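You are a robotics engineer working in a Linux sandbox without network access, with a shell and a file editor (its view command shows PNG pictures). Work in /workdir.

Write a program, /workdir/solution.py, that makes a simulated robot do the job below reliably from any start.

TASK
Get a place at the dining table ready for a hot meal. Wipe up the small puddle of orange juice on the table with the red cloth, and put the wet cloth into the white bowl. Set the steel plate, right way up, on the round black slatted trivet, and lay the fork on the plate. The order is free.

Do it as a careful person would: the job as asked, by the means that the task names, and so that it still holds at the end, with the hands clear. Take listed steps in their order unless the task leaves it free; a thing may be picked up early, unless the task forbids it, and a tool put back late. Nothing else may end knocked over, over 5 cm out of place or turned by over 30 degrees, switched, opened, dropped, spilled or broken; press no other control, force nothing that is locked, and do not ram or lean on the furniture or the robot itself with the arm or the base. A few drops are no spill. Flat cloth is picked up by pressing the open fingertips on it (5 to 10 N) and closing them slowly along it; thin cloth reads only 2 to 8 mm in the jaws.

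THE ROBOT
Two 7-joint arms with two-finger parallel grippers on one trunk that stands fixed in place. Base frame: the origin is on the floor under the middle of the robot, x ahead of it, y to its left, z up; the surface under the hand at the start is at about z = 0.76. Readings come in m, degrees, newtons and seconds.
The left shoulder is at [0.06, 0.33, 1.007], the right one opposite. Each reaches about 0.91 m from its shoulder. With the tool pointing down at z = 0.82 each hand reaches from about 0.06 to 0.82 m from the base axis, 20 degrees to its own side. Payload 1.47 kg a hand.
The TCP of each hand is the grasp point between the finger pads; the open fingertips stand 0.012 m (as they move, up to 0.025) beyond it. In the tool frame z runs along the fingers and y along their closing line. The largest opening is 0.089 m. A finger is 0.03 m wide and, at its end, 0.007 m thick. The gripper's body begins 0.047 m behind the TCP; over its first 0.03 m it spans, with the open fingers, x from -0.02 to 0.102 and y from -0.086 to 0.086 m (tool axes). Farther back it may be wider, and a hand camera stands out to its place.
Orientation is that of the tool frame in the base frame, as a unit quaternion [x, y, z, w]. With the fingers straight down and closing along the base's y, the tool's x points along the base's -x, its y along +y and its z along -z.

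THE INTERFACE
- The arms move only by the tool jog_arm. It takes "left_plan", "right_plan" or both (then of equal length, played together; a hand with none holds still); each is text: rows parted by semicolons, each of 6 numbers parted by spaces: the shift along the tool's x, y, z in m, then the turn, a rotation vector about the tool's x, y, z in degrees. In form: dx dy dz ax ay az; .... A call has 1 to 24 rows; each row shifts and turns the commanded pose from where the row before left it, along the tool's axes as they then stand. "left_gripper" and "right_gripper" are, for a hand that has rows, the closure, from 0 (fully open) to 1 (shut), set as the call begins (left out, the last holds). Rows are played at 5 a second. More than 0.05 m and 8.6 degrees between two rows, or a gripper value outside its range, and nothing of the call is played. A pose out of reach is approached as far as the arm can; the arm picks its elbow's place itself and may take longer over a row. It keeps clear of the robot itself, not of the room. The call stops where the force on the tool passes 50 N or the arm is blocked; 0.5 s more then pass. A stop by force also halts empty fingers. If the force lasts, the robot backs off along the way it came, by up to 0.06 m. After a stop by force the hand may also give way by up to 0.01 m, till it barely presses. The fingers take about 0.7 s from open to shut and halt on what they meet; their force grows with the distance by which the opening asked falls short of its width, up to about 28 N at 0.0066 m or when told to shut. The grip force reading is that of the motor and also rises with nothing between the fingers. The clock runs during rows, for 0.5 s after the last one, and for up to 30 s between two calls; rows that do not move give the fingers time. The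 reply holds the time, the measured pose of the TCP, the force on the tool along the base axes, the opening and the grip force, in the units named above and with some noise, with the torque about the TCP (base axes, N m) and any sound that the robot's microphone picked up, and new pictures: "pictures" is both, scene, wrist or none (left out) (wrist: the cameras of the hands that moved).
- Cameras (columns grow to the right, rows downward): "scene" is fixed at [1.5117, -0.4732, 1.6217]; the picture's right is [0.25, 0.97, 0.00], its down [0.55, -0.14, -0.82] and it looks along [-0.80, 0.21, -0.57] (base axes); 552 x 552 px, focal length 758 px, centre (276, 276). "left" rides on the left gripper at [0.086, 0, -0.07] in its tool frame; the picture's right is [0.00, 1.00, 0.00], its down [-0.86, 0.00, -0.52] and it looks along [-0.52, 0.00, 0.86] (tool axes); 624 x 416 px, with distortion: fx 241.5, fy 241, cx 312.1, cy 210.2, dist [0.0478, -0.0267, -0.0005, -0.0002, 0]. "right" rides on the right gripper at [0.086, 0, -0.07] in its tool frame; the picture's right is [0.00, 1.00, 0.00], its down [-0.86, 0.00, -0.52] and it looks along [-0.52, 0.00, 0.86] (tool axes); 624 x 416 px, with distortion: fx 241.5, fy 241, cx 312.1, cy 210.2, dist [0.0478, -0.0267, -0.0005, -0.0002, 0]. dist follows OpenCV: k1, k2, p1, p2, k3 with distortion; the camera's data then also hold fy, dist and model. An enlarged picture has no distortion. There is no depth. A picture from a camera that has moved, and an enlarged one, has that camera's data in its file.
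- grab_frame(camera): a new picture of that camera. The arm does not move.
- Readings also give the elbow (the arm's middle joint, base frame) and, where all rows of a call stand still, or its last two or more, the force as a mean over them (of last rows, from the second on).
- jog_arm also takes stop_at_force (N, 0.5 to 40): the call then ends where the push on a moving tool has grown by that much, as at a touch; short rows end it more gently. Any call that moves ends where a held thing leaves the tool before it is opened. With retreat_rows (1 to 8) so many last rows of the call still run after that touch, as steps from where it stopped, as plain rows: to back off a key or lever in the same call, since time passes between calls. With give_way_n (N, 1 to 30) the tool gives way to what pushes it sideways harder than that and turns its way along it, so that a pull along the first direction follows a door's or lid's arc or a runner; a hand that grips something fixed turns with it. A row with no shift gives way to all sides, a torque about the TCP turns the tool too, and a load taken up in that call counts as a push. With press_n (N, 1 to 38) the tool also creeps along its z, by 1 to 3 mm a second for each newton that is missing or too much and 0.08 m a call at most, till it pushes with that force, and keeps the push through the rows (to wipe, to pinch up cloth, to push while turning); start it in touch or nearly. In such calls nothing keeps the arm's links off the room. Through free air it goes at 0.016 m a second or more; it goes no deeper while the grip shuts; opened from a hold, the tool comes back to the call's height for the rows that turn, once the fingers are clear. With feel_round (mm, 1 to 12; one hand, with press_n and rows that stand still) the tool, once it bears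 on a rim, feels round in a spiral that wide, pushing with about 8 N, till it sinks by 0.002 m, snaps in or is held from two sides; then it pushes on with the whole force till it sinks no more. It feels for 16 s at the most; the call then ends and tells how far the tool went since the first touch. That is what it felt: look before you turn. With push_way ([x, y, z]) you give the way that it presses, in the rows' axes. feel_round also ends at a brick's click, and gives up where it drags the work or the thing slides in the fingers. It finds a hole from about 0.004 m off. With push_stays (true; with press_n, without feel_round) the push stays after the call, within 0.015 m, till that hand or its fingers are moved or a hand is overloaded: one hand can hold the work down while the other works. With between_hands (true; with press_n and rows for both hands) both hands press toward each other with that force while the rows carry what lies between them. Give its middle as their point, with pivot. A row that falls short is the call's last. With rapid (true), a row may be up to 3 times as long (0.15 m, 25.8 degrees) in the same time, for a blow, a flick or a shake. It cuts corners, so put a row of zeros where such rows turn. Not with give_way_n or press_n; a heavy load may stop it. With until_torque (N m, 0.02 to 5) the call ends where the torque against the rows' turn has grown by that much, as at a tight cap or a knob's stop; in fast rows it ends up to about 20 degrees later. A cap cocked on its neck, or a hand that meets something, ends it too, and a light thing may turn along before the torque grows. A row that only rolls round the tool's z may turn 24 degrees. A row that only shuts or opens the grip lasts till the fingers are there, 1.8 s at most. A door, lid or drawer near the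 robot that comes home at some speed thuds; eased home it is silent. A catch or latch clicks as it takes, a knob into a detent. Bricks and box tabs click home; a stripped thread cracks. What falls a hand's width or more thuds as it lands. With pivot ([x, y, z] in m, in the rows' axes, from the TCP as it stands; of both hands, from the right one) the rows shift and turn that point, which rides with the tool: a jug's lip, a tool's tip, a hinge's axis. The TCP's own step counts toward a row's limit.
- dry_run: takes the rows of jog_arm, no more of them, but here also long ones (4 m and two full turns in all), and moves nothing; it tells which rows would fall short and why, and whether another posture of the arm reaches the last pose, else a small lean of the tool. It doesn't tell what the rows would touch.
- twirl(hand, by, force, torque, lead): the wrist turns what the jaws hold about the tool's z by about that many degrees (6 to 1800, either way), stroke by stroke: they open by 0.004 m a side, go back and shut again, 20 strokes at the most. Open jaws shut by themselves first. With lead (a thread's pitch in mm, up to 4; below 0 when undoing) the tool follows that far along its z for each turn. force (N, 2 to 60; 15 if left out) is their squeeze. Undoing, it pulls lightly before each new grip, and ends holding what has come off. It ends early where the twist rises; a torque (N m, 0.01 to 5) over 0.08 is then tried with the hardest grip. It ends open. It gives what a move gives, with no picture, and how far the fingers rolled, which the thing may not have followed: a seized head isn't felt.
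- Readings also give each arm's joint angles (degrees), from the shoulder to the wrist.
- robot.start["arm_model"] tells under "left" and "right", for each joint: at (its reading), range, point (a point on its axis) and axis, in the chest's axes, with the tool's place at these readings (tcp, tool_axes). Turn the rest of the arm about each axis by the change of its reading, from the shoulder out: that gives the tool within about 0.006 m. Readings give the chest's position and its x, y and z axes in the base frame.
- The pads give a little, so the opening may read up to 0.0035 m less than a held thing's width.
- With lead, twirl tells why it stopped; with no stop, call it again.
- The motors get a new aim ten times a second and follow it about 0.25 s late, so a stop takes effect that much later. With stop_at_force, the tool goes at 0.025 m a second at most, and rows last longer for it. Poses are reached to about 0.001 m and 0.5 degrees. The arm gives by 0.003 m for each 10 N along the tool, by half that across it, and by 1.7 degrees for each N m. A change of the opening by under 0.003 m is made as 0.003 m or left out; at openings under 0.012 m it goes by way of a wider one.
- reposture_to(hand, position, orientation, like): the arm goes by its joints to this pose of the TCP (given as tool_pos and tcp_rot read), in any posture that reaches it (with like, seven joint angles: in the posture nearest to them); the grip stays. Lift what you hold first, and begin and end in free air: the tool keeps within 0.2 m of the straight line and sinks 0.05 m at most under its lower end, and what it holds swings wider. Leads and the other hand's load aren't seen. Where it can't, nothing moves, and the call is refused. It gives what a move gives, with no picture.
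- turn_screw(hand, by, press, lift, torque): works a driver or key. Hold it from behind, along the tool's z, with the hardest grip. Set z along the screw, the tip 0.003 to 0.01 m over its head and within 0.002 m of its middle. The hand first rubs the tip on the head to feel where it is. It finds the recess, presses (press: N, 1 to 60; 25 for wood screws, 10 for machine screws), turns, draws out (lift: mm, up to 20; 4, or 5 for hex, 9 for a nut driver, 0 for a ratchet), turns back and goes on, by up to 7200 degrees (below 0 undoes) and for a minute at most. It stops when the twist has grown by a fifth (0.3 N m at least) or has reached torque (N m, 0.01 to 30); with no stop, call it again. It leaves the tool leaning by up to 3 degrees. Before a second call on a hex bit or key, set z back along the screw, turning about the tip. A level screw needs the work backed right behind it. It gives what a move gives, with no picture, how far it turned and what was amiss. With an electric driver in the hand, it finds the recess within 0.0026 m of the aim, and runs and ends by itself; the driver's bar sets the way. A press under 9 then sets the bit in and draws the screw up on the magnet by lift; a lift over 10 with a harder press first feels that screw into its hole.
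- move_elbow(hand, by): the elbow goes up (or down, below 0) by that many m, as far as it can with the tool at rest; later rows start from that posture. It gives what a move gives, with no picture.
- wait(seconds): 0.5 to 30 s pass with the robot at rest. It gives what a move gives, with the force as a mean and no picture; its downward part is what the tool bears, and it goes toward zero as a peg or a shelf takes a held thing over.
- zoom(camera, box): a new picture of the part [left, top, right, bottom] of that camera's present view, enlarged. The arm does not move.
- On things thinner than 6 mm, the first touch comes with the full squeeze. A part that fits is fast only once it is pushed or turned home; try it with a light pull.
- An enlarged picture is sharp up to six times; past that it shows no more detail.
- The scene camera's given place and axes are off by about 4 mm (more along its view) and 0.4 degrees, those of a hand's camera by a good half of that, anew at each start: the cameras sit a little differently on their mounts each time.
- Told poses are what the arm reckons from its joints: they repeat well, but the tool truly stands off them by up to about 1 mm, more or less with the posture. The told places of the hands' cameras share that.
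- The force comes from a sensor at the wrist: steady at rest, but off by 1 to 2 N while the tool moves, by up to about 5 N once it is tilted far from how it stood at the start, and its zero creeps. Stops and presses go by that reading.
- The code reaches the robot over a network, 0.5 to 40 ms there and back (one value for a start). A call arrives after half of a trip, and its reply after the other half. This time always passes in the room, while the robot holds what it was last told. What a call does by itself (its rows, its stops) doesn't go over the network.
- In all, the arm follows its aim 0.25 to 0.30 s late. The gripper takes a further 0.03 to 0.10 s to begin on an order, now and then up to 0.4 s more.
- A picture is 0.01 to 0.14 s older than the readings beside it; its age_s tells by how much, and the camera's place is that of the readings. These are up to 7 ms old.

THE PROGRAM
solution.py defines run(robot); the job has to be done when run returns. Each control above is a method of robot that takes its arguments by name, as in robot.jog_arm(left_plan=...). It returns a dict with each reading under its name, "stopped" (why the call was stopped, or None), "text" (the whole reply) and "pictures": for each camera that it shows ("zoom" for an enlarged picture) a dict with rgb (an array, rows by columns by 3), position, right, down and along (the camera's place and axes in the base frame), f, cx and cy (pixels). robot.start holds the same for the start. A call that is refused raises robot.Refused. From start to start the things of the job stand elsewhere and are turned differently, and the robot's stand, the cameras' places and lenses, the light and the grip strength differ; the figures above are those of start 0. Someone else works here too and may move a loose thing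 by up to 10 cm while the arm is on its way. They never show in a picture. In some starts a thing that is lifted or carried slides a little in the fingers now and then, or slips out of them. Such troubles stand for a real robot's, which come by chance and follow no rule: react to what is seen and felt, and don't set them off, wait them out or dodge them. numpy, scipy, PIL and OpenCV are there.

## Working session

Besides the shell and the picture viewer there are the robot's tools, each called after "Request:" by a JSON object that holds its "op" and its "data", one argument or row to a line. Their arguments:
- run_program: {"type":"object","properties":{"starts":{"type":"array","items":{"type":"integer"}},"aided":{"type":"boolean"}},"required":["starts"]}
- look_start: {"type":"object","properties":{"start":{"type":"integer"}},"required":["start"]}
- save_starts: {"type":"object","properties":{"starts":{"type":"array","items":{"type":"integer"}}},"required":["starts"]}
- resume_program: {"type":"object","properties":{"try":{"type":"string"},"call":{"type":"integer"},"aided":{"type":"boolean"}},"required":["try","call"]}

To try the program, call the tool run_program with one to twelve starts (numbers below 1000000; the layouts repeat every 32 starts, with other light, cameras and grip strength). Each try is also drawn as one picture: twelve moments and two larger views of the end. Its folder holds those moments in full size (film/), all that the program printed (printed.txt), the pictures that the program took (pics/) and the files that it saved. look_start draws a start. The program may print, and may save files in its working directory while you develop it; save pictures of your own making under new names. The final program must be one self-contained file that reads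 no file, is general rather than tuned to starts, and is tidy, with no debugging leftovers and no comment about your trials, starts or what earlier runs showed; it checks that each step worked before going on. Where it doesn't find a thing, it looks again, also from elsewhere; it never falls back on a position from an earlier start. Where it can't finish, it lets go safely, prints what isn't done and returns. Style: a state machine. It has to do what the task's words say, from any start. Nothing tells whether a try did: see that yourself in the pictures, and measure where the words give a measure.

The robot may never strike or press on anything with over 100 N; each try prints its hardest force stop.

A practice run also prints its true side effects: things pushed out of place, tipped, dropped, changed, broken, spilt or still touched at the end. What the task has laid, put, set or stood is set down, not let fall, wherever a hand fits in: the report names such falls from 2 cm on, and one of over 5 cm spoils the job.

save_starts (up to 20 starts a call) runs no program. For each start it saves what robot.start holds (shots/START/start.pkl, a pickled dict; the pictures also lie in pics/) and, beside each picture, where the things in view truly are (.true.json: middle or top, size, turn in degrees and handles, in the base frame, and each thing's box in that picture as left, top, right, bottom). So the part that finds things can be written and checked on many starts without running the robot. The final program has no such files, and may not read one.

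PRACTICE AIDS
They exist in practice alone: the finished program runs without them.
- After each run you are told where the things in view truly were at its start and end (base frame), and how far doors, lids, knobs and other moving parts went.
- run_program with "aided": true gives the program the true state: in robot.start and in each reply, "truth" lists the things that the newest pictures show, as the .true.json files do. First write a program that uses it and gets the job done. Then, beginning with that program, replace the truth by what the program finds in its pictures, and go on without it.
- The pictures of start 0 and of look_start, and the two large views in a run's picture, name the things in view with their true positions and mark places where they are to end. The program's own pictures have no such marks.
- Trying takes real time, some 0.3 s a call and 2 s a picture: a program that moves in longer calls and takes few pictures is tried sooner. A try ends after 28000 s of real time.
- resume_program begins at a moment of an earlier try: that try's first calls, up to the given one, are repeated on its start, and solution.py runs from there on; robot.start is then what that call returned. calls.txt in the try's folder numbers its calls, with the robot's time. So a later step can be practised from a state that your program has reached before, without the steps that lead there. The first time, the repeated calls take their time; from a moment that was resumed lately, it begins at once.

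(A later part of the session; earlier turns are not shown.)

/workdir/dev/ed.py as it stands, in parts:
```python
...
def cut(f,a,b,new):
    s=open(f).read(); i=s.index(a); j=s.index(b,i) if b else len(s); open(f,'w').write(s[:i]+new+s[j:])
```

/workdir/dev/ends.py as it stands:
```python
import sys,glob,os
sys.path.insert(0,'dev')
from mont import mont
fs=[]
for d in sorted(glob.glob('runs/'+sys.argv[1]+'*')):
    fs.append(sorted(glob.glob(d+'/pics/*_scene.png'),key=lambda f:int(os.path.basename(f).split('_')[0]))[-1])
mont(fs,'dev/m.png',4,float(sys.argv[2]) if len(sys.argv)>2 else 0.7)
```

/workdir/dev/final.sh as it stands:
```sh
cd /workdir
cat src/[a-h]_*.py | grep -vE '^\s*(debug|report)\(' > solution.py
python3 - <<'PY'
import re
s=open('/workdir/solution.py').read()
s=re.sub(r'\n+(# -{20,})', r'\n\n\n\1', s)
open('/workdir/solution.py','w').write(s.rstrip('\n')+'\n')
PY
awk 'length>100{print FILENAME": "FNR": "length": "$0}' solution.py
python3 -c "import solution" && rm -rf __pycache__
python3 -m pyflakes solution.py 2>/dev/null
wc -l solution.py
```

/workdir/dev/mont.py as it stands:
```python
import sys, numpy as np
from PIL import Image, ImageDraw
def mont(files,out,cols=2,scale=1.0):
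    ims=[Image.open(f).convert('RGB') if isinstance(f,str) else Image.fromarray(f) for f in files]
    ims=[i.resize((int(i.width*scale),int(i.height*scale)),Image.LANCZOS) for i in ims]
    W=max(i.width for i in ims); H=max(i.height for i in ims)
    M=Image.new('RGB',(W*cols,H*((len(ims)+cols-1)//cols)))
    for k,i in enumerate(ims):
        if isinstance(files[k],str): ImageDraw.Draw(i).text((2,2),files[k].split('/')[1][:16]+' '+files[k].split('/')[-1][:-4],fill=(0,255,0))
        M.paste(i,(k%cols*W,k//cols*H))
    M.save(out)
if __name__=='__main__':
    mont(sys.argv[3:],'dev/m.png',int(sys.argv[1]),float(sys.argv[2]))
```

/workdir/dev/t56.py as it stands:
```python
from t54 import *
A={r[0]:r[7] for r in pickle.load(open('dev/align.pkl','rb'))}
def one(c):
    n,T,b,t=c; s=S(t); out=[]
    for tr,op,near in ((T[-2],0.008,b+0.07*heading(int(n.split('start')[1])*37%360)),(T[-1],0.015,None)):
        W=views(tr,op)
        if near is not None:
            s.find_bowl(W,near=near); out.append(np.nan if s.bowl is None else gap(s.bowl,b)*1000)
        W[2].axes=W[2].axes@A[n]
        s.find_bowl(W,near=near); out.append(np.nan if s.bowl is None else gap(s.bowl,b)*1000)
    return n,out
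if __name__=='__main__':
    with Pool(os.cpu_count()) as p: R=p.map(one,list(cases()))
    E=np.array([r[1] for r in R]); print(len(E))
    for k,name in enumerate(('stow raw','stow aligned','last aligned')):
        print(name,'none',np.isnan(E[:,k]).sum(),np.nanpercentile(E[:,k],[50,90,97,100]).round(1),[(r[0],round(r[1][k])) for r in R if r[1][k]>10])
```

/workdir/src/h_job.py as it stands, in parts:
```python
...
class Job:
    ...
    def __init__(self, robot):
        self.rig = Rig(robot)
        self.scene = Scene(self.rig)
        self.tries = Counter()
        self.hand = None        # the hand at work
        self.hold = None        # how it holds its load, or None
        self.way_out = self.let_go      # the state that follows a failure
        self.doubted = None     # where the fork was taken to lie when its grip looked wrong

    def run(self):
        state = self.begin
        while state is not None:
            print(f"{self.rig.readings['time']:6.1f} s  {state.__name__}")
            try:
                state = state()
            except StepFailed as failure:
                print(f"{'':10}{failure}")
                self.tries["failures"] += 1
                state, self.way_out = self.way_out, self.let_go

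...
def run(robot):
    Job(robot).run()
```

View /workdir/dev/m.png

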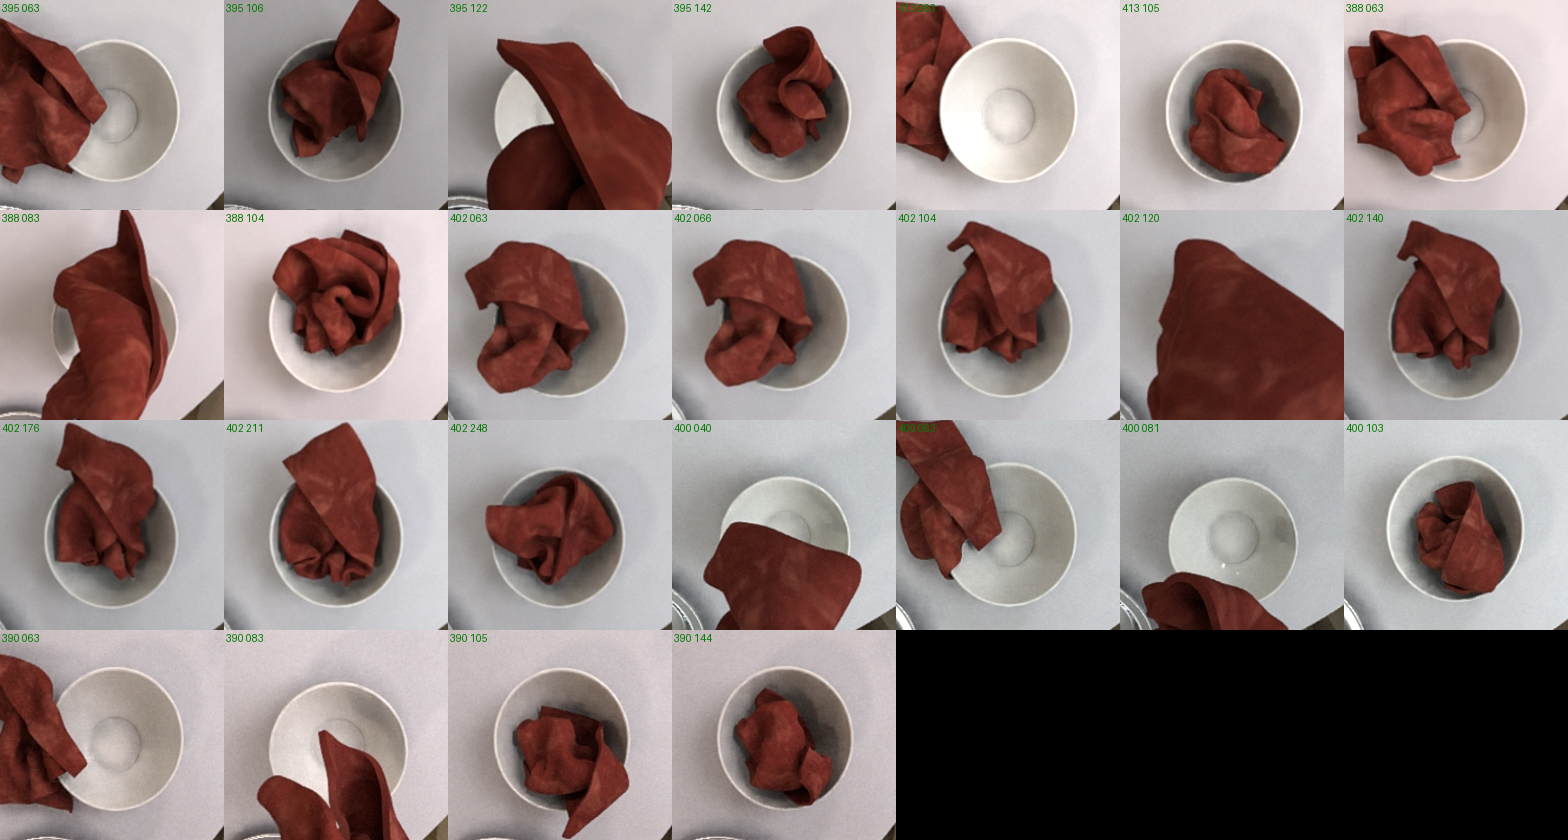

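```bash
cd /workdir && python3 - <<'E'
exec(open('dev/ed.py').read())
h='src/h_job.py'
cut(h,'        self.hand = None        # the hand at work','    def run(self):','''        self.hand = None                # the hand at work
        self.hold = None                # how it holds its load, or None
        self.way_out = self.let_go      # the state that follows a failure
        self.doubted = None             # where the fork was taken to lie when its grip looked wrong

''')
E
sh dev/final.sh; python3 dev/unused.py; (time python3 dev/t49.py dev/ff_new.pkl) 2>&1 | tail -12; python3 dev/t56.py
```

```text
1886 solution.py
['open(']
table 103 of 103 scores [0.44 0.51 0.63] time 1.63
plate 105 of 110 scores [0.4   0.424 0.51 ] time 1.72
    ('017_start209', 'plate', None, None, [])
    ('017_start211', 'plate', 135, 175, [0.64])
    ('023_start273', 'plate', 37, 251, [0.62])
    ('027_start325', 'plate', None, None, [])
    ('033_start339', 'plate', 92, 260, [0.57])

real	3m7.734s
user	6m0.756s
sys	0m8.239smultiprocessing.pool.RemoteTraceback: 
"""
Traceback (most recent call last):
  File "/workdir/dev/t56.py", line 9, in one
    W[2].axes=W[2].axes@A[n]
                        ~^^^
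KeyError: '051_start403'
"""

The above exception was the direct cause of the following exception:

Traceback (most recent call last):
  File "/workdir/dev/t56.py", line 13, in <module>
    with Pool(os.cpu_count()) as p: R=p.map(one,list(cases()))
                                      ~~~~~^^^^^^^^^^^^^^^^^^^
KeyError: '051_start403'
```

```bash
cd /workdir && sed -i 's/R=p.map(one,list(cases()))/R=p.map(one,[c for c in cases() if c[0] in A])/' dev/t56.py && time python3 dev/t56.py; sh dev/final.sh; grep -cE "debug|report\(|FAULT|truth" solution.py; grep -n "open(" solution.py; md5sum solution.py
```

```text
169
stow raw none 0 [ 3.1  5.8  7.9 15.6] [('025_start18', 14), ('025_start9', 16), ('050_start404', 12), ('050_start406', 12), ('050_start408', 11)]
stow aligned none 0 [ 2.7  4.6  5.7 14.4] [('025_start18', 14), ('025_start9', 14)]
last aligned none 0 [ 4.   8.  11.9 26. ] [('025_start18', 15), ('025_start9', 17), ('027_start322', 12), ('027_start328', 11), ('033_start341', 12), ('047_start368', 11), ('047_start370', 10), ('050_start406', 13), ('050_start408', 26)]
1886 solution.py
0
1465:def pinches_in_the_open(scene, hand):
19fc20af6474747615e0c67ed21ee520  solution.py
real	1m15.528s
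user	1m58.720s
sys	0m18.692s
```

```bash
cd /workdir && cp solution.py dev/final_7.py && rm -rf dev/src_v11 && cp -r src dev/src_v11
```

```text
(no output)
```

Request:
{"op": "run_program", "data": {
  "starts": [424,425,426,427,428,429,430,431,432,433,434,435]
}}

```text
start 424: the program ran to its end; ended at 157 s after 146 calls; force stops 0; side effects: none; picture: runs/057_start424/film.png
truly, at the start (base frame, m): red cloth middle [0.908, -0.151, 0.773], its own corners [[0.857, -0.02, 0.763], [0.831, -0.169, 0.766], [0.851, -0.243, 0.783], [0.966, -0.049, 0.781]], 51% lying open; cereal bowl middle [0.65, -0.29, 0.794], turned -90.0 degrees; steel plate middle [0.384, -0.139, 0.774], turned -9.0 degrees; trivet middle [0.37, 0.17, 0.769], turned -90.0 degrees; fork middle [0.67, 0.15, 0.771], turned -90.0 degrees
truly, at the end (base frame, m): red cloth middle [0.653, -0.295, 0.801], its own corners [[0.617, -0.252, 0.787], [0.611, -0.268, 0.821], [0.595, -0.314, 0.84], [0.652, -0.272, 0.775]], 18% lying open; cereal bowl middle [0.65, -0.29, 0.794], turned -90.0 degrees; steel plate middle [0.373, 0.17, 0.792], turned -9.0 degrees; trivet middle [0.37, 0.17, 0.769], turned -90.0 degrees; fork middle [0.371, 0.179, 0.805], turned -90.0 degrees
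   0.0 s  begin
   7.5 s  survey
   7.5 s  take_plate
  26.4 s  set_plate
  39.4 s  survey
  45.8 s  take_fork
  68.3 s  lay_fork
  81.4 s  survey
  85.9 s  take_cloth
 112.9 s  wipe
 130.9 s  stow_cloth
 138.1 s  release_cloth
 141.4 s  survey
 152.6 s  finish
The place is ready.

start 425: the program ran to its end; ended at 186 s after 164 calls; force stops 0; side effects: none; picture: runs/057_start425/film.png
truly, at the start (base frame, m): red cloth middle [0.908, -0.151, 0.773], its own corners [[0.857, -0.02, 0.763], [0.831, -0.169, 0.766], [0.851, -0.243, 0.783], [0.966, -0.049, 0.781]], 51% lying open; cereal bowl middle [0.65, -0.29, 0.794], turned -90.0 degrees; steel plate middle [0.404, -0.174, 0.774], turned -13.0 degrees; trivet middle [0.37, 0.17, 0.769], turned -90.0 degrees; fork middle [0.764, 0.106, 0.771], turned -24.0 degrees
truly, at the end (base frame, m): red cloth middle [0.644, -0.294, 0.802], its own corners [[0.63, -0.245, 0.786], [0.594, -0.3, 0.826], [0.612, -0.356, 0.858], [0.642, -0.267, 0.776]], 18% lying open; cereal bowl middle [0.65, -0.29, 0.794], turned -90.0 degrees; steel plate middle [0.373, 0.171, 0.792], turned 14.0 degrees; trivet middle [0.37, 0.17, 0.769], turned -90.0 degrees; fork middle [0.382, 0.192, 0.801], turned -114.0 degrees
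   0.0 s  begin
   7.4 s  survey
   7.4 s  take_plate
          the plate is not in the grip (0.0000 m)
  24.3 s  let_go
  27.1 s  survey
  31.9 s  take_plate
  54.1 s  set_plate
  68.3 s  survey
  76.8 s  take_fork
  97.7 s  lay_fork
 113.1 s  survey
 117.9 s  take_cloth
 141.5 s  wipe
 159.8 s  stow_cloth
 167.6 s  release_cloth
 171.0 s  survey
 181.7 s  finish
The place is ready.

start 426: the program ran to its end; ended at 163 s after 146 calls; force stops 0; side effects: none; picture: runs/057_start426/film.png
truly, at the start (base frame, m): red cloth middle [0.908, -0.101, 0.773], its own corners [[0.857, 0.03, 0.763], [0.831, -0.119, 0.766], [0.851, -0.193, 0.783], [0.966, 0.001, 0.781]], 51% lying open; cereal bowl middle [0.65, -0.24, 0.794], turned -90.0 degrees; steel plate middle [0.431, -0.149, 0.774], turned 36.0 degrees; trivet middle [0.37, 0.22, 0.769], turned -90.0 degrees; fork middle [0.57, 0.152, 0.771], turned -165.0 degrees
truly, at the end (base frame, m): red cloth middle [0.652, -0.241, 0.803], its own corners [[0.596, -0.255, 0.798], [0.588, -0.243, 0.817], [0.609, -0.255, 0.793], [0.664, -0.242, 0.772]], 18% lying open; cereal bowl middle [0.65, -0.24, 0.794], turned -90.0 degrees; steel plate middle [0.372, 0.221, 0.792], turned 36.0 degrees; trivet middle [0.37, 0.22, 0.769], turned -90.0 degrees; fork middle [0.391, 0.228, 0.801], turned -165.0 degrees
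   0.0 s  begin
   8.2 s  survey
   8.2 s  take_plate
  31.5 s  set_plate
  44.9 s  survey
  53.6 s  take_fork
  77.6 s  lay_fork
  91.6 s  survey
  97.5 s  take_cloth
 119.0 s  wipe
 136.3 s  stow_cloth
 143.4 s  release_cloth
 146.8 s  survey
 158.2 s  finish
The place is ready.

start 427: the program ran to its end; ended at 159 s after 145 calls; force stops 0; side effects: none; picture: runs/057_start427/film.png
truly, at the start (base frame, m): red cloth middle [0.908, -0.101, 0.773], its own corners [[0.857, 0.03, 0.763], [0.831, -0.119, 0.766], [0.851, -0.193, 0.783], [0.966, 0.001, 0.781]], 51% lying open; cereal bowl middle [0.65, -0.24, 0.794], turned -90.0 degrees; steel plate middle [0.393, -0.115, 0.774], turned 81.0 degrees; trivet middle [0.37, 0.22, 0.769], turned -90.0 degrees; fork middle [0.59, 0.141, 0.771], turned -172.0 degrees
truly, at the end (base frame, m): red cloth middle [0.647, -0.241, 0.8], its own corners [[0.602, -0.203, 0.808], [0.588, -0.254, 0.828], [0.602, -0.251, 0.799], [0.648, -0.214, 0.771]], 18% lying open; cereal bowl middle [0.65, -0.24, 0.794], turned -90.0 degrees; steel plate middle [0.376, 0.216, 0.792], turned 83.0 degrees; trivet middle [0.37, 0.22, 0.769], turned -90.0 degrees; fork middle [0.393, 0.218, 0.801], turned -172.0 degrees
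   0.0 s  begin
   8.7 s  survey
   8.7 s  take_plate
  28.5 s  set_plate
  42.6 s  survey
  48.7 s  take_fork
  69.2 s  lay_fork
  83.5 s  survey
  89.2 s  take_cloth
 114.5 s  wipe
 132.6 s  stow_cloth
 140.2 s  release_cloth
 143.6 s  survey
 154.7 s  finish
The place is ready.

start 428: the program ran to its end; ended at 159 s after 144 calls; force stops 0; side effects: none; picture: runs/057_start428/film.png
truly, at the start (base frame, m): red cloth middle [0.908, -0.151, 0.773], its own corners [[0.857, -0.02, 0.763], [0.831, -0.169, 0.766], [0.851, -0.243, 0.783], [0.966, -0.049, 0.781]], 51% lying open; cereal bowl middle [0.65, -0.29, 0.794], turned -90.0 degrees; steel plate middle [0.396, -0.166, 0.774], turned 10.0 degrees; trivet middle [0.37, 0.17, 0.769], turned -90.0 degrees; fork middle [0.726, 0.062, 0.771], turned 4.0 degrees; lid middle [0.749, 0.274, 0.771], turned -44.0 degrees
truly, at the end (base frame, m): red cloth middle [0.652, -0.29, 0.799], its own corners [[0.591, -0.283, 0.801], [0.597, -0.274, 0.81], [0.607, -0.296, 0.789], [0.655, -0.273, 0.774]], 18% lying open; cereal bowl middle [0.65, -0.29, 0.794], turned -90.0 degrees; steel plate middle [0.374, 0.173, 0.792], turned 11.0 degrees; trivet middle [0.37, 0.17, 0.769], turned -90.0 degrees; fork middle [0.37, 0.192, 0.801], turned -86.0 degrees
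   0.0 s  begin
   6.7 s  survey
   6.7 s  take_plate
  26.6 s  set_plate
  40.1 s  survey
  46.4 s  take_fork
  69.4 s  lay_fork
  84.7 s  survey
  89.4 s  take_cloth
 115.5 s  wipe
 132.9 s  stow_cloth
 139.7 s  release_cloth
 143.1 s  survey
 154.5 s  finish
The place is ready.

start 429: the program ran to its end; ended at 155 s after 146 calls; force stops 0; side effects: none; picture: runs/057_start429/film.png
truly, at the start (base frame, m): red cloth middle [0.908, -0.151, 0.773], its own corners [[0.857, -0.02, 0.763], [0.831, -0.169, 0.766], [0.851, -0.243, 0.783], [0.966, -0.049, 0.781]], 51% lying open; cereal bowl middle [0.65, -0.29, 0.794], turned -90.0 degrees; steel plate middle [0.423, -0.149, 0.774], turned -144.0 degrees; trivet middle [0.37, 0.17, 0.769], turned -90.0 degrees; fork middle [0.584, 0.103, 0.771], turned -164.0 degrees
truly, at the end (base frame, m): red cloth middle [0.649, -0.299, 0.802], its own corners [[0.65, -0.25, 0.783], [0.589, -0.277, 0.817], [0.627, -0.381, 0.843], [0.659, -0.295, 0.776]], 21% lying open; cereal bowl middle [0.65, -0.29, 0.794], turned -90.0 degrees; steel plate middle [0.373, 0.171, 0.792], turned -143.0 degrees; trivet middle [0.37, 0.17, 0.769], turned -90.0 degrees; fork middle [0.391, 0.178, 0.801], turned -163.0 degrees
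   0.0 s  begin
   7.4 s  survey
   7.4 s  take_plate
  30.1 s  set_plate
  43.0 s  survey
  50.7 s  take_fork
  75.0 s  lay_fork
  88.1 s  survey
  92.4 s  take_cloth
 113.6 s  wipe
 130.6 s  stow_cloth
 137.1 s  release_cloth
 140.5 s  survey
 151.0 s  finish
The place is ready.

start 430: the program ran to its end; ended at 154 s after 144 calls; force stops 0; side effects: none; picture: runs/057_start430/film.png
truly, at the start (base frame, m): red cloth middle [0.908, -0.151, 0.773], its own corners [[0.857, -0.02, 0.763], [0.831, -0.169, 0.766], [0.851, -0.243, 0.783], [0.966, -0.049, 0.781]], 51% lying open; cereal bowl middle [0.65, -0.29, 0.794], turned -90.0 degrees; steel plate middle [0.395, -0.115, 0.774], turned -73.0 degrees; trivet middle [0.37, 0.17, 0.769], turned -90.0 degrees; fork middle [0.742, 0.095, 0.771], turned 160.0 degrees
truly, at the end (base frame, m): red cloth middle [0.652, -0.294, 0.801], its own corners [[0.621, -0.239, 0.813], [0.593, -0.279, 0.803], [0.608, -0.301, 0.79], [0.657, -0.289, 0.771]], 19% lying open; cereal bowl middle [0.65, -0.29, 0.794], turned -90.0 degrees; steel plate middle [0.373, 0.173, 0.792], turned -73.0 degrees; trivet middle [0.37, 0.17, 0.769], turned -90.0 degrees; fork middle [0.366, 0.155, 0.801], turned 71.0 degrees
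   0.0 s  begin
   7.2 s  survey
   7.2 s  take_plate
  26.6 s  set_plate
  39.2 s  survey
  44.1 s  take_fork
  67.3 s  lay_fork
  82.4 s  survey
  87.1 s  take_cloth
 109.3 s  wipe
 127.3 s  stow_cloth
 134.4 s  release_cloth
 137.6 s  survey
 149.3 s  finish
The place is ready.

start 431: the program ran to its end; ended at 167 s after 152 calls; force stops 0; side effects: none; picture: runs/057_start431/film.png
truly, at the start (base frame, m): red cloth middle [0.908, -0.151, 0.773], its own corners [[0.857, -0.02, 0.763], [0.831, -0.169, 0.766], [0.851, -0.243, 0.783], [0.966, -0.049, 0.781]], 51% lying open; cereal bowl middle [0.65, -0.29, 0.794], turned -90.0 degrees; steel plate middle [0.418, -0.205, 0.774], turned 69.0 degrees; trivet middle [0.37, 0.17, 0.769], turned -90.0 degrees; fork middle [0.605, -0.04, 0.771], turned -89.0 degrees
truly, at the end (base frame, m): red cloth middle [0.646, -0.303, 0.803], its own corners [[0.624, -0.252, 0.784], [0.593, -0.287, 0.82], [0.594, -0.363, 0.846], [0.639, -0.274, 0.773]], 20% lying open; cereal bowl middle [0.65, -0.29, 0.794], turned -90.0 degrees; steel plate middle [0.37, 0.174, 0.792], turned 122.0 degrees; trivet middle [0.37, 0.17, 0.769], turned -90.0 degrees; fork middle [0.37, 0.193, 0.801], turned -90.0 degrees
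   0.0 s  begin
   7.8 s  survey
   7.8 s  take_plate
  32.3 s  set_plate
  45.9 s  survey
  54.0 s  take_fork
  80.0 s  lay_fork
  95.4 s  survey
 100.4 s  take_cloth
 121.2 s  wipe
 138.5 s  stow_cloth
 146.5 s  release_cloth
 150.7 s  survey
 162.4 s  finish
The place is ready.

start 432: the program ran to its end; ended at 184 s after 165 calls; force stops 0; side effects: none; picture: runs/057_start432/film.png
truly, at the start (base frame, m): red cloth middle [0.677, -0.536, 0.773], its own corners [[0.733, -0.408, 0.763], [0.609, -0.495, 0.766], [0.572, -0.561, 0.783], [0.79, -0.505, 0.781]], 51% lying open; cereal bowl middle [0.396, -0.452, 0.794], turned -135.0 degrees; steel plate middle [0.337, -0.176, 0.774], turned 81.0 degrees; trivet middle [0.523, 0.071, 0.769], turned -135.0 degrees; fork middle [0.665, -0.16, 0.771], turned 140.0 degrees
truly, at the end (base frame, m): red cloth middle [0.399, -0.446, 0.802], its own corners [[0.365, -0.43, 0.777], [0.354, -0.459, 0.78], [0.367, -0.423, 0.786], [0.4, -0.402, 0.801]], 17% lying open; cereal bowl middle [0.396, -0.452, 0.794], turned -135.0 degrees; steel plate middle [0.524, 0.077, 0.792], turned 10.0 degrees; trivet middle [0.523, 0.071, 0.769], turned -135.0 degrees; fork middle [0.537, 0.061, 0.801], turned 120.0 degrees
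   0.0 s  begin
  10.6 s  survey
  10.6 s  take_plate
  31.2 s  set_plate
  43.7 s  survey
  48.5 s  take_fork
          the fork is no longer where it was
  65.2 s  let_go
  68.1 s  survey
  73.5 s  take_fork
  96.6 s  lay_fork
 109.9 s  survey
 115.0 s  take_cloth
 138.8 s  wipe
 157.4 s  stow_cloth
 164.9 s  release_cloth
 168.3 s  survey
 179.4 s  finish
The place is ready.

start 433: the program ran to its end; ended at 198 s after 170 calls; force stops 0; side effects: none; picture: runs/057_start433/film.png
truly, at the start (base frame, m): red cloth middle [0.908, -0.101, 0.773], its own corners [[0.857, 0.03, 0.763], [0.831, -0.119, 0.766], [0.851, -0.193, 0.783], [0.966, 0.001, 0.781]], 51% lying open; cereal bowl middle [0.65, -0.24, 0.794], turned -90.0 degrees; steel plate middle [0.397, -0.083, 0.774], turned 108.0 degrees; trivet middle [0.37, 0.22, 0.769], turned -90.0 degrees; fork middle [0.807, 0.17, 0.771], turned 144.0 degrees
truly, at the end (base frame, m): red cloth middle [0.654, -0.249, 0.807], its own corners [[0.591, -0.233, 0.807], [0.598, -0.239, 0.799], [0.589, -0.308, 0.836], [0.646, -0.223, 0.772]], 21% lying open; cereal bowl middle [0.65, -0.24, 0.794], turned -90.0 degrees; steel plate middle [0.375, 0.223, 0.792], turned 108.0 degrees; trivet middle [0.37, 0.22, 0.769], turned -90.0 degrees; fork middle [0.373, 0.216, 0.805], turned 68.0 degrees
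   0.0 s  begin
   7.8 s  survey
   7.8 s  take_plate
  29.3 s  set_plate
  43.6 s  survey
  50.5 s  take_fork
  57.1 s  drag_fork
  81.2 s  survey
  86.8 s  take_fork
 108.9 s  lay_fork
 124.6 s  survey
 130.0 s  take_cloth
 154.0 s  wipe
 171.4 s  stow_cloth
 178.3 s  release_cloth
 181.6 s  survey
 193.3 s  finish
The place is ready.

start 434: the program ran to its end; ended at 157 s after 145 calls; force stops 0; side effects: none; picture: runs/057_start434/film.png
truly, at the start (base frame, m): red cloth middle [0.677, -0.536, 0.773], its own corners [[0.733, -0.408, 0.763], [0.609, -0.495, 0.766], [0.572, -0.561, 0.783], [0.79, -0.505, 0.781]], 51% lying open; cereal bowl middle [0.396, -0.452, 0.794], turned -135.0 degrees; steel plate middle [0.33, -0.158, 0.774], turned -113.0 degrees; trivet middle [0.523, 0.071, 0.769], turned -135.0 degrees; fork middle [0.573, -0.17, 0.771], turned 76.0 degrees; spoon middle [0.531, -0.708, 0.768], turned 45.0 degrees
truly, at the end (base frame, m): red cloth middle [0.391, -0.446, 0.802], its own corners [[0.372, -0.436, 0.77], [0.314, -0.421, 0.84], [0.336, -0.451, 0.804], [0.411, -0.443, 0.776]], 20% lying open; cereal bowl middle [0.396, -0.452, 0.794], turned -135.0 degrees; steel plate middle [0.526, 0.073, 0.792], turned 170.0 degrees; trivet middle [0.523, 0.071, 0.769], turned -135.0 degrees; fork middle [0.525, 0.066, 0.805], turned 78.0 degrees
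   0.0 s  begin
   9.9 s  survey
   9.9 s  take_plate
  31.5 s  set_plate
  44.4 s  survey
  51.7 s  take_fork
  74.4 s  lay_fork
  88.1 s  survey
  93.5 s  take_cloth
 114.5 s  wipe
 131.7 s  stow_cloth
 137.8 s  release_cloth
 141.2 s  survey
 152.7 s  finish
The place is ready.

start 435: the program ran to its end; ended at 156 s after 147 calls; force stops 0; side effects: none; picture: runs/057_start435/film.png
truly, at the start (base frame, m): red cloth middle [0.908, -0.151, 0.773], its own corners [[0.857, -0.02, 0.763], [0.831, -0.169, 0.766], [0.851, -0.243, 0.783], [0.966, -0.049, 0.781]], 51% lying open; cereal bowl middle [0.65, -0.29, 0.794], turned -90.0 degrees; steel plate middle [0.395, -0.141, 0.774], turned 162.0 degrees; trivet middle [0.37, 0.17, 0.769], turned -90.0 degrees; fork middle [0.706, 0.086, 0.771], turned 176.0 degrees
truly, at the end (base frame, m): red cloth middle [0.643, -0.296, 0.803], its own corners [[0.625, -0.244, 0.791], [0.592, -0.275, 0.821], [0.588, -0.361, 0.84], [0.641, -0.272, 0.775]], 20% lying open; cereal bowl middle [0.65, -0.29, 0.794], turned -90.0 degrees; steel plate middle [0.371, 0.171, 0.792], turned 163.0 degrees; trivet middle [0.37, 0.17, 0.769], turned -90.0 degrees; fork middle [0.37, 0.189, 0.801], turned -94.0 degrees
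   0.0 s  begin
   7.0 s  survey
   7.0 s  take_plate
  27.0 s  set_plate
  40.6 s  survey
  46.5 s  take_fork
  68.9 s  lay_fork
  84.9 s  survey
  92.5 s  take_cloth
 114.6 s  wipe
 131.6 s  stow_cloth
 138.2 s  release_cloth
 141.5 s  survey
 152.1 s  finish
The place is ready.
```

```bash
cd /workdir && md5sum solution.py dev/final_7.py && python3 dev/ends.py 057
```

```text
19fc20af6474747615e0c67ed21ee520  solution.py
19fc20af6474747615e0c67ed21ee520  dev/final_7.py
```

View /workdir/dev/m.png

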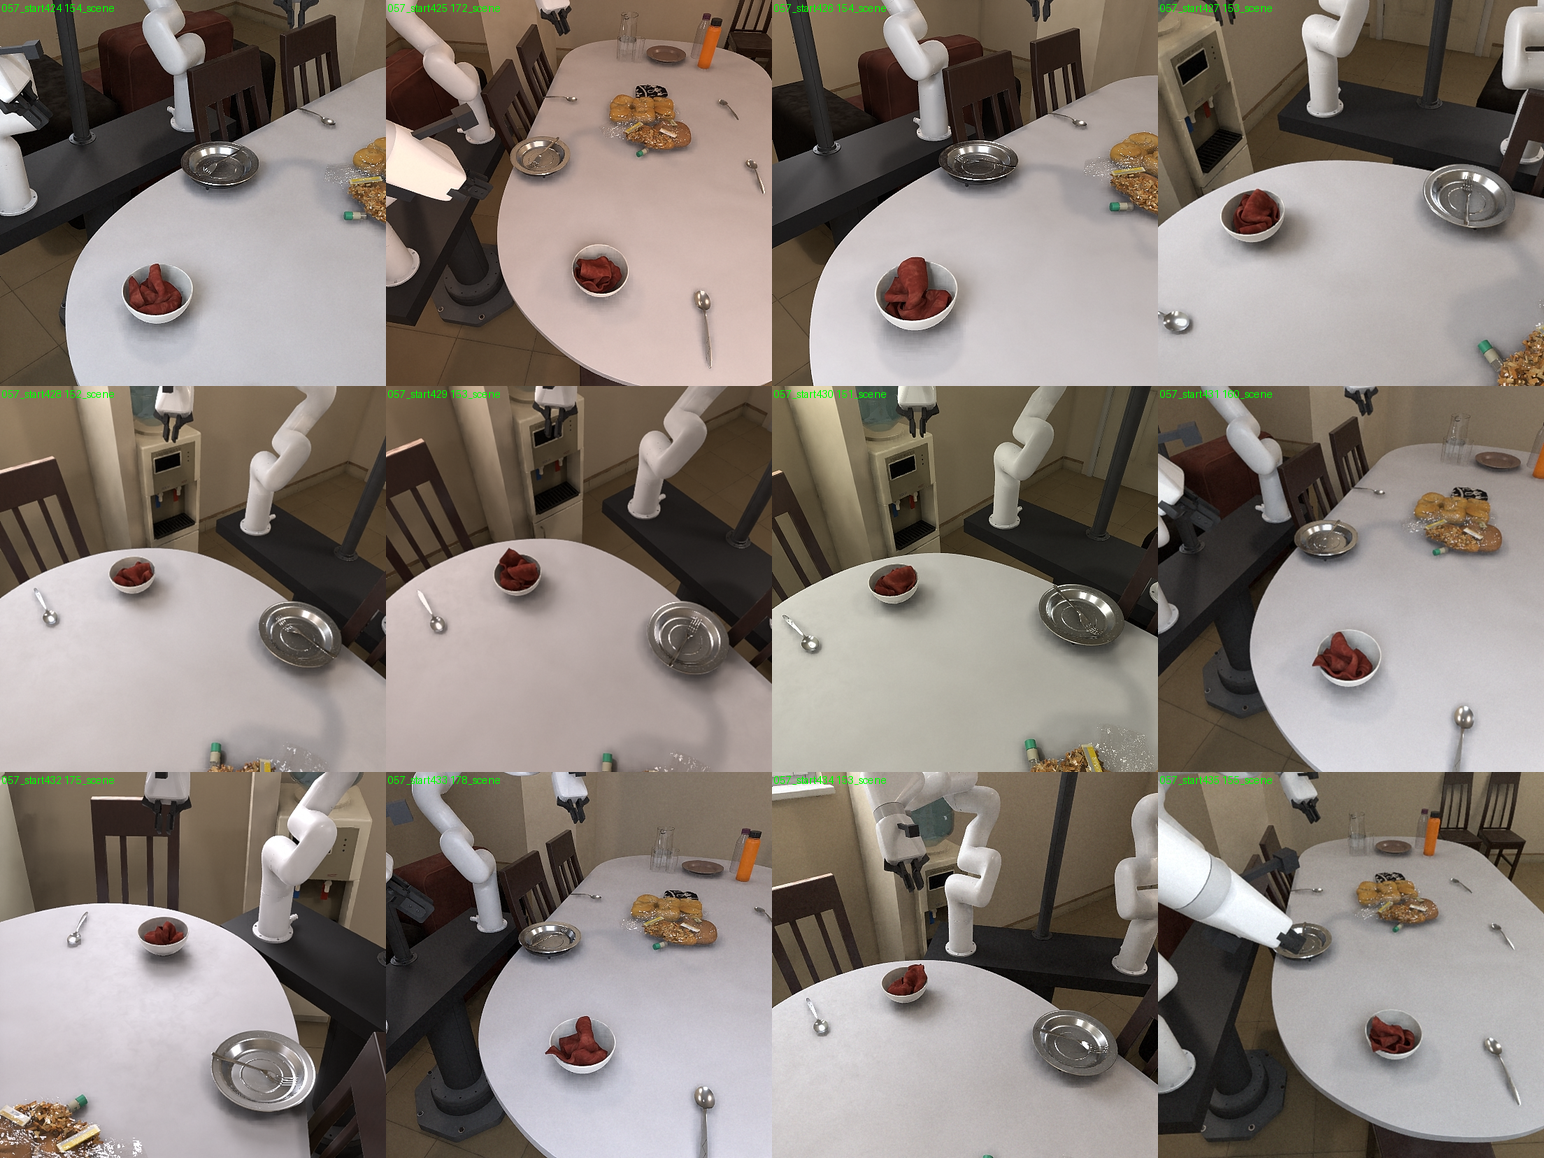

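Request:
{"op": "run_program", "data": {
  "starts": [436,437,438,439,440,441,442,443,444,445]
}}

```text
start 436: the program ran to its end; ended at 159 s after 149 calls; force stops 0; side effects: none; picture: runs/058_start436/film.png
truly, at the start (base frame, m): red cloth middle [0.908, -0.151, 0.773], its own corners [[0.857, -0.02, 0.763], [0.831, -0.169, 0.766], [0.851, -0.243, 0.783], [0.966, -0.049, 0.781]], 51% lying open; cereal bowl middle [0.65, -0.29, 0.794], turned -90.0 degrees; steel plate middle [0.389, -0.128, 0.774], turned -169.0 degrees; trivet middle [0.37, 0.17, 0.769], turned -90.0 degrees; fork middle [0.617, 0.022, 0.771], turned 86.0 degrees; lid middle [0.749, 0.274, 0.771], turned -44.0 degrees
truly, at the end (base frame, m): red cloth middle [0.648, -0.291, 0.801], its own corners [[0.61, -0.243, 0.807], [0.585, -0.291, 0.819], [0.594, -0.291, 0.803], [0.64, -0.279, 0.774]], 17% lying open; cereal bowl middle [0.65, -0.29, 0.794], turned -90.0 degrees; steel plate middle [0.373, 0.174, 0.792], turned -168.0 degrees; trivet middle [0.37, 0.17, 0.769], turned -90.0 degrees; fork middle [0.369, 0.155, 0.801], turned 84.0 degrees
   0.0 s  begin
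   8.5 s  survey
   8.5 s  take_plate
  27.6 s  set_plate
  41.7 s  survey
  46.7 s  take_fork
  73.4 s  lay_fork
  87.0 s  survey
  91.8 s  take_cloth
 115.3 s  wipe
 133.0 s  stow_cloth
 140.0 s  release_cloth
 143.8 s  survey
 155.1 s  finish
The place is ready.

start 437: the program ran to its end; ended at 147 s after 143 calls; force stops 0; side effects: none; picture: runs/058_start437/film.png
truly, at the start (base frame, m): red cloth middle [0.677, -0.537, 0.773], its own corners [[0.733, -0.408, 0.763], [0.609, -0.495, 0.766], [0.572, -0.561, 0.783], [0.79, -0.505, 0.781]], 51% lying open; cereal bowl middle [0.396, -0.453, 0.794], turned -135.0 degrees; steel plate middle [0.309, -0.204, 0.774], turned 30.0 degrees; trivet middle [0.523, 0.071, 0.769], turned -135.0 degrees; fork middle [0.609, -0.21, 0.771], turned 48.0 degrees; spoon middle [0.531, -0.708, 0.768], turned 45.0 degrees
truly, at the end (base frame, m): red cloth middle [0.397, -0.441, 0.804], its own corners [[0.372, -0.409, 0.789], [0.345, -0.424, 0.818], [0.344, -0.438, 0.791], [0.406, -0.391, 0.81]], 19% lying open; cereal bowl middle [0.396, -0.453, 0.794], turned -135.0 degrees; steel plate middle [0.526, 0.073, 0.792], turned -39.0 degrees; trivet middle [0.523, 0.071, 0.769], turned -135.0 degrees; fork middle [0.514, 0.06, 0.801], turned 48.0 degrees
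   0.0 s  begin
   9.0 s  survey
   9.0 s  take_plate
  30.6 s  set_plate
  43.2 s  survey
  47.7 s  take_fork
  66.8 s  lay_fork
  80.2 s  survey
  85.5 s  take_cloth
 106.2 s  wipe
 123.0 s  stow_cloth
 129.1 s  release_cloth
 132.4 s  survey
 143.1 s  finish
The place is ready.

start 438: the program ran to its end; ended at 155 s after 148 calls; force stops 0; side effects: none; picture: runs/058_start438/film.png
truly, at the start (base frame, m): red cloth middle [0.908, -0.151, 0.773], its own corners [[0.857, -0.02, 0.763], [0.831, -0.169, 0.766], [0.851, -0.243, 0.783], [0.966, -0.049, 0.781]], 51% lying open; cereal bowl middle [0.65, -0.29, 0.794], turned -90.0 degrees; steel plate middle [0.387, -0.145, 0.774], turned 9.0 degrees; trivet middle [0.37, 0.17, 0.769], turned -90.0 degrees; fork middle [0.73, 0.117, 0.771], turned -22.0 degrees
truly, at the end (base frame, m): red cloth middle [0.645, -0.294, 0.8], its own corners [[0.616, -0.245, 0.795], [0.589, -0.299, 0.828], [0.607, -0.289, 0.798], [0.641, -0.273, 0.774]], 18% lying open; cereal bowl middle [0.65, -0.29, 0.794], turned -90.0 degrees; steel plate middle [0.376, 0.17, 0.792], turned 8.0 degrees; trivet middle [0.37, 0.17, 0.769], turned -90.0 degrees; fork middle [0.359, 0.159, 0.801], turned 22.0 degrees
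   0.0 s  begin
   6.7 s  survey
   6.7 s  take_plate
  25.5 s  set_plate
  39.5 s  survey
  46.1 s  take_fork
  66.1 s  lay_fork
  81.0 s  survey
  87.4 s  take_cloth
 110.2 s  wipe
 128.6 s  stow_cloth
 136.1 s  release_cloth
 139.4 s  survey
 150.7 s  finish
The place is ready.

start 439: the program ran to its end; ended at 158 s after 148 calls; force stops 0; side effects: none; picture: runs/058_start439/film.png
truly, at the start (base frame, m): red cloth middle [0.908, -0.201, 0.773], its own corners [[0.857, -0.07, 0.763], [0.831, -0.219, 0.766], [0.851, -0.293, 0.783], [0.966, -0.099, 0.781]], 51% lying open; cereal bowl middle [0.65, -0.34, 0.794], turned -90.0 degrees; steel plate middle [0.402, -0.21, 0.774], turned 71.0 degrees; trivet middle [0.37, 0.12, 0.769], turned -90.0 degrees; fork middle [0.602, -0.003, 0.771], turned -111.0 degrees
truly, at the end (base frame, m): red cloth middle [0.645, -0.342, 0.802], its own corners [[0.613, -0.296, 0.796], [0.592, -0.324, 0.819], [0.593, -0.339, 0.809], [0.633, -0.326, 0.775]], 16% lying open; cereal bowl middle [0.65, -0.34, 0.794], turned -90.0 degrees; steel plate middle [0.372, 0.124, 0.792], turned 65.0 degrees; trivet middle [0.37, 0.12, 0.769], turned -90.0 degrees; fork middle [0.382, 0.141, 0.801], turned -110.0 degrees
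   0.0 s  begin
   6.6 s  survey
   6.6 s  take_plate
  27.7 s  set_plate
  41.3 s  survey
  47.2 s  take_fork
  73.4 s  lay_fork
  89.0 s  survey
  93.4 s  take_cloth
 115.5 s  wipe
 132.3 s  stow_cloth
 139.1 s  release_cloth
 142.4 s  survey
 154.1 s  finish
The place is ready.

start 440: the program ran to its end; ended at 226 s after 202 calls; force stops 0; side effects: none; picture: runs/058_start440/film.png
truly, at the start (base frame, m): red cloth middle [0.908, -0.151, 0.773], its own corners [[0.857, -0.02, 0.763], [0.831, -0.169, 0.766], [0.851, -0.243, 0.783], [0.966, -0.049, 0.781]], 51% lying open; cereal bowl middle [0.65, -0.29, 0.794], turned -90.0 degrees; steel plate middle [0.39, -0.061, 0.774], turned -86.0 degrees; trivet middle [0.37, 0.17, 0.769], turned -90.0 degrees; fork middle [0.581, 0.087, 0.771], turned 109.0 degrees
truly, at the end (base frame, m): red cloth middle [0.647, -0.301, 0.801], its own corners [[0.631, -0.247, 0.793], [0.591, -0.294, 0.821], [0.621, -0.379, 0.852], [0.64, -0.27, 0.775]], 21% lying open; cereal bowl middle [0.65, -0.29, 0.794], turned -90.0 degrees; steel plate middle [0.376, 0.173, 0.792], turned -88.0 degrees; trivet middle [0.369, 0.182, 0.769], turned -89.0 degrees; fork middle [0.376, 0.167, 0.805], turned 107.0 degrees
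   0.0 s  begin
   7.7 s  survey
   7.7 s  take_plate
  27.6 s  set_plate
  38.4 s  survey
  44.9 s  take_fork
          the fork does not sit in the grip as it should
  69.8 s  let_go
  72.6 s  survey
  77.7 s  take_fork
          the fork does not sit in the grip as it should
 105.3 s  let_go
 108.7 s  survey
 113.5 s  take_fork
 142.3 s  lay_fork
 155.8 s  survey
 161.4 s  take_cloth
 183.1 s  wipe
 200.5 s  stow_cloth
 207.1 s  release_cloth
 210.5 s  survey
 221.9 s  finish
The place is ready.

start 441: the program ran to its end; ended at 155 s after 149 calls; force stops 0; side effects: none; picture: runs/058_start441/film.png
truly, at the start (base frame, m): red cloth middle [0.908, -0.151, 0.773], its own corners [[0.857, -0.02, 0.763], [0.831, -0.169, 0.766], [0.851, -0.243, 0.783], [0.966, -0.049, 0.781]], 51% lying open; cereal bowl middle [0.65, -0.29, 0.794], turned -90.0 degrees; steel plate middle [0.402, -0.12, 0.774], turned -65.0 degrees; trivet middle [0.37, 0.17, 0.769], turned -90.0 degrees; fork middle [0.619, 0.135, 0.771], turned 3.0 degrees
truly, at the end (base frame, m): red cloth middle [0.649, -0.295, 0.802], its own corners [[0.631, -0.245, 0.786], [0.59, -0.281, 0.816], [0.62, -0.369, 0.841], [0.652, -0.278, 0.775]], 19% lying open; cereal bowl middle [0.65, -0.29, 0.794], turned -90.0 degrees; steel plate middle [0.375, 0.172, 0.792], turned -66.0 degrees; trivet middle [0.37, 0.17, 0.769], turned -90.0 degrees; fork middle [0.356, 0.172, 0.801], turned 2.0 degrees
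   0.0 s  begin
   8.4 s  survey
   8.4 s  take_plate
  27.5 s  set_plate
  40.4 s  survey
  45.0 s  take_fork
  64.7 s  lay_fork
  79.4 s  survey
  85.3 s  take_cloth
 112.3 s  wipe
 129.8 s  stow_cloth
 136.4 s  release_cloth
 139.8 s  survey
 151.2 s  finish
The place is ready.

start 442: the program ran to its end; ended at 157 s after 146 calls; force stops 0; side effects: none; picture: runs/058_start442/film.png
truly, at the start (base frame, m): red cloth middle [0.908, -0.151, 0.773], its own corners [[0.857, -0.02, 0.763], [0.831, -0.169, 0.766], [0.851, -0.243, 0.783], [0.966, -0.049, 0.781]], 51% lying open; cereal bowl middle [0.65, -0.29, 0.794], turned -90.0 degrees; steel plate middle [0.396, -0.114, 0.774], turned 104.0 degrees; trivet middle [0.37, 0.17, 0.769], turned -90.0 degrees; fork middle [0.63, -0.058, 0.771], turned 92.0 degrees
truly, at the end (base frame, m): red cloth middle [0.653, -0.298, 0.802], its own corners [[0.614, -0.247, 0.794], [0.605, -0.288, 0.826], [0.613, -0.3, 0.787], [0.641, -0.269, 0.776]], 18% lying open; cereal bowl middle [0.65, -0.29, 0.794], turned -90.0 degrees; steel plate middle [0.374, 0.173, 0.792], turned 106.0 degrees; trivet middle [0.37, 0.17, 0.769], turned -90.0 degrees; fork middle [0.373, 0.154, 0.801], turned 93.0 degrees
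   0.0 s  begin
   6.8 s  survey
   6.8 s  take_plate
  25.4 s  set_plate
  38.0 s  survey
  44.8 s  take_fork
  70.8 s  lay_fork
  85.3 s  survey
  90.8 s  take_cloth
 114.5 s  wipe
 132.3 s  stow_cloth
 138.5 s  release_cloth
 141.9 s  survey
 153.1 s  finish
The place is ready.

start 443: the program ran to its end; ended at 188 s after 174 calls; force stops 0; side effects: none; picture: runs/058_start443/film.png
truly, at the start (base frame, m): red cloth middle [0.908, -0.201, 0.773], its own corners [[0.857, -0.07, 0.763], [0.831, -0.219, 0.766], [0.851, -0.293, 0.783], [0.966, -0.099, 0.781]], 51% lying open; cereal bowl middle [0.65, -0.34, 0.794], turned -90.0 degrees; steel plate middle [0.425, -0.199, 0.774], turned 96.0 degrees; trivet middle [0.37, 0.12, 0.769], turned -90.0 degrees; fork middle [0.706, 0.095, 0.771], turned 10.0 degrees
truly, at the end (base frame, m): red cloth middle [0.654, -0.347, 0.804], its own corners [[0.598, -0.321, 0.794], [0.594, -0.34, 0.798], [0.61, -0.34, 0.785], [0.662, -0.335, 0.775]], 18% lying open; cereal bowl middle [0.65, -0.34, 0.794], turned -90.0 degrees; steel plate middle [0.37, 0.126, 0.792], turned 116.0 degrees; trivet middle [0.367, 0.128, 0.769], turned -88.0 degrees; fork middle [0.373, 0.108, 0.801], turned 100.0 degrees
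   0.0 s  begin
   7.1 s  survey
   7.1 s  take_plate
  26.1 s  set_plate
  42.8 s  survey
  47.8 s  take_plate
  66.0 s  set_plate
  74.6 s  survey
  78.7 s  take_fork
 100.1 s  lay_fork
 115.1 s  survey
 123.1 s  take_cloth
 145.4 s  wipe
 162.5 s  stow_cloth
 169.2 s  release_cloth
 172.3 s  survey
 183.6 s  finish
The place is ready.

start 444: the program ran to its end; ended at 193 s after 170 calls; force stops 0; side effects: none; picture: runs/058_start444/film.png
truly, at the start (base frame, m): red cloth middle [0.677, -0.536, 0.773], its own corners [[0.733, -0.408, 0.763], [0.609, -0.495, 0.766], [0.572, -0.561, 0.783], [0.79, -0.505, 0.781]], 51% lying open; cereal bowl middle [0.396, -0.452, 0.794], turned -135.0 degrees; steel plate middle [0.303, -0.217, 0.774], turned 75.0 degrees; trivet middle [0.523, 0.071, 0.769], turned -135.0 degrees; fork middle [0.743, -0.281, 0.771], turned 126.0 degrees; spoon middle [0.531, -0.708, 0.768], turned 45.0 degrees
truly, at the end (base frame, m): red cloth middle [0.398, -0.436, 0.805], its own corners [[0.375, -0.4, 0.797], [0.342, -0.433, 0.814], [0.345, -0.441, 0.789], [0.41, -0.391, 0.823]], 19% lying open; cereal bowl middle [0.396, -0.452, 0.794], turned -135.0 degrees; steel plate middle [0.523, 0.076, 0.792], turned 40.0 degrees; trivet middle [0.523, 0.071, 0.769], turned -135.0 degrees; fork middle [0.542, 0.075, 0.801], turned 176.0 degrees
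   0.0 s  begin
   9.5 s  survey
   9.5 s  take_plate
  28.6 s  set_plate
  43.0 s  survey
  49.4 s  take_fork
          the fork is not in the grip (0.0000 m)
  69.7 s  let_go
  73.2 s  survey
  79.9 s  take_fork
 105.6 s  lay_fork
 119.8 s  survey
 126.8 s  take_cloth
 151.8 s  wipe
 168.6 s  stow_cloth
 174.5 s  release_cloth
 177.8 s  survey
 189.0 s  finish
The place is ready.

start 445: the program ran to its end; ended at 185 s after 166 calls; force stops 0; side effects: none; picture: runs/058_start445/film.png
truly, at the start (base frame, m): red cloth middle [0.908, -0.151, 0.773], its own corners [[0.857, -0.02, 0.763], [0.831, -0.169, 0.766], [0.851, -0.243, 0.783], [0.966, -0.049, 0.781]], 51% lying open; cereal bowl middle [0.65, -0.29, 0.794], turned -90.0 degrees; steel plate middle [0.39, -0.106, 0.774], turned 72.0 degrees; trivet middle [0.37, 0.17, 0.769], turned -90.0 degrees; fork middle [0.72, 0.139, 0.771], turned -96.0 degrees
truly, at the end (base frame, m): red cloth middle [0.648, -0.291, 0.802], its own corners [[0.615, -0.241, 0.803], [0.592, -0.287, 0.823], [0.587, -0.325, 0.84], [0.657, -0.284, 0.776]], 19% lying open; cereal bowl middle [0.65, -0.29, 0.794], turned -90.0 degrees; steel plate middle [0.373, 0.172, 0.792], turned 72.0 degrees; trivet middle [0.37, 0.17, 0.769], turned -90.0 degrees; fork middle [0.38, 0.193, 0.801], turned -106.0 degrees
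   0.0 s  begin
   7.9 s  survey
   7.9 s  take_plate
  27.5 s  set_plate
  40.3 s  survey
  45.2 s  take_fork
          the fork is no longer where it was
  61.2 s  let_go
  64.8 s  survey
  70.2 s  take_fork
  94.4 s  lay_fork
 107.4 s  survey
 113.7 s  take_cloth
 140.9 s  wipe
 159.6 s  stow_cloth
 167.1 s  release_cloth
 170.4 s  survey
 181.1 s  finish
The place is ready.
```

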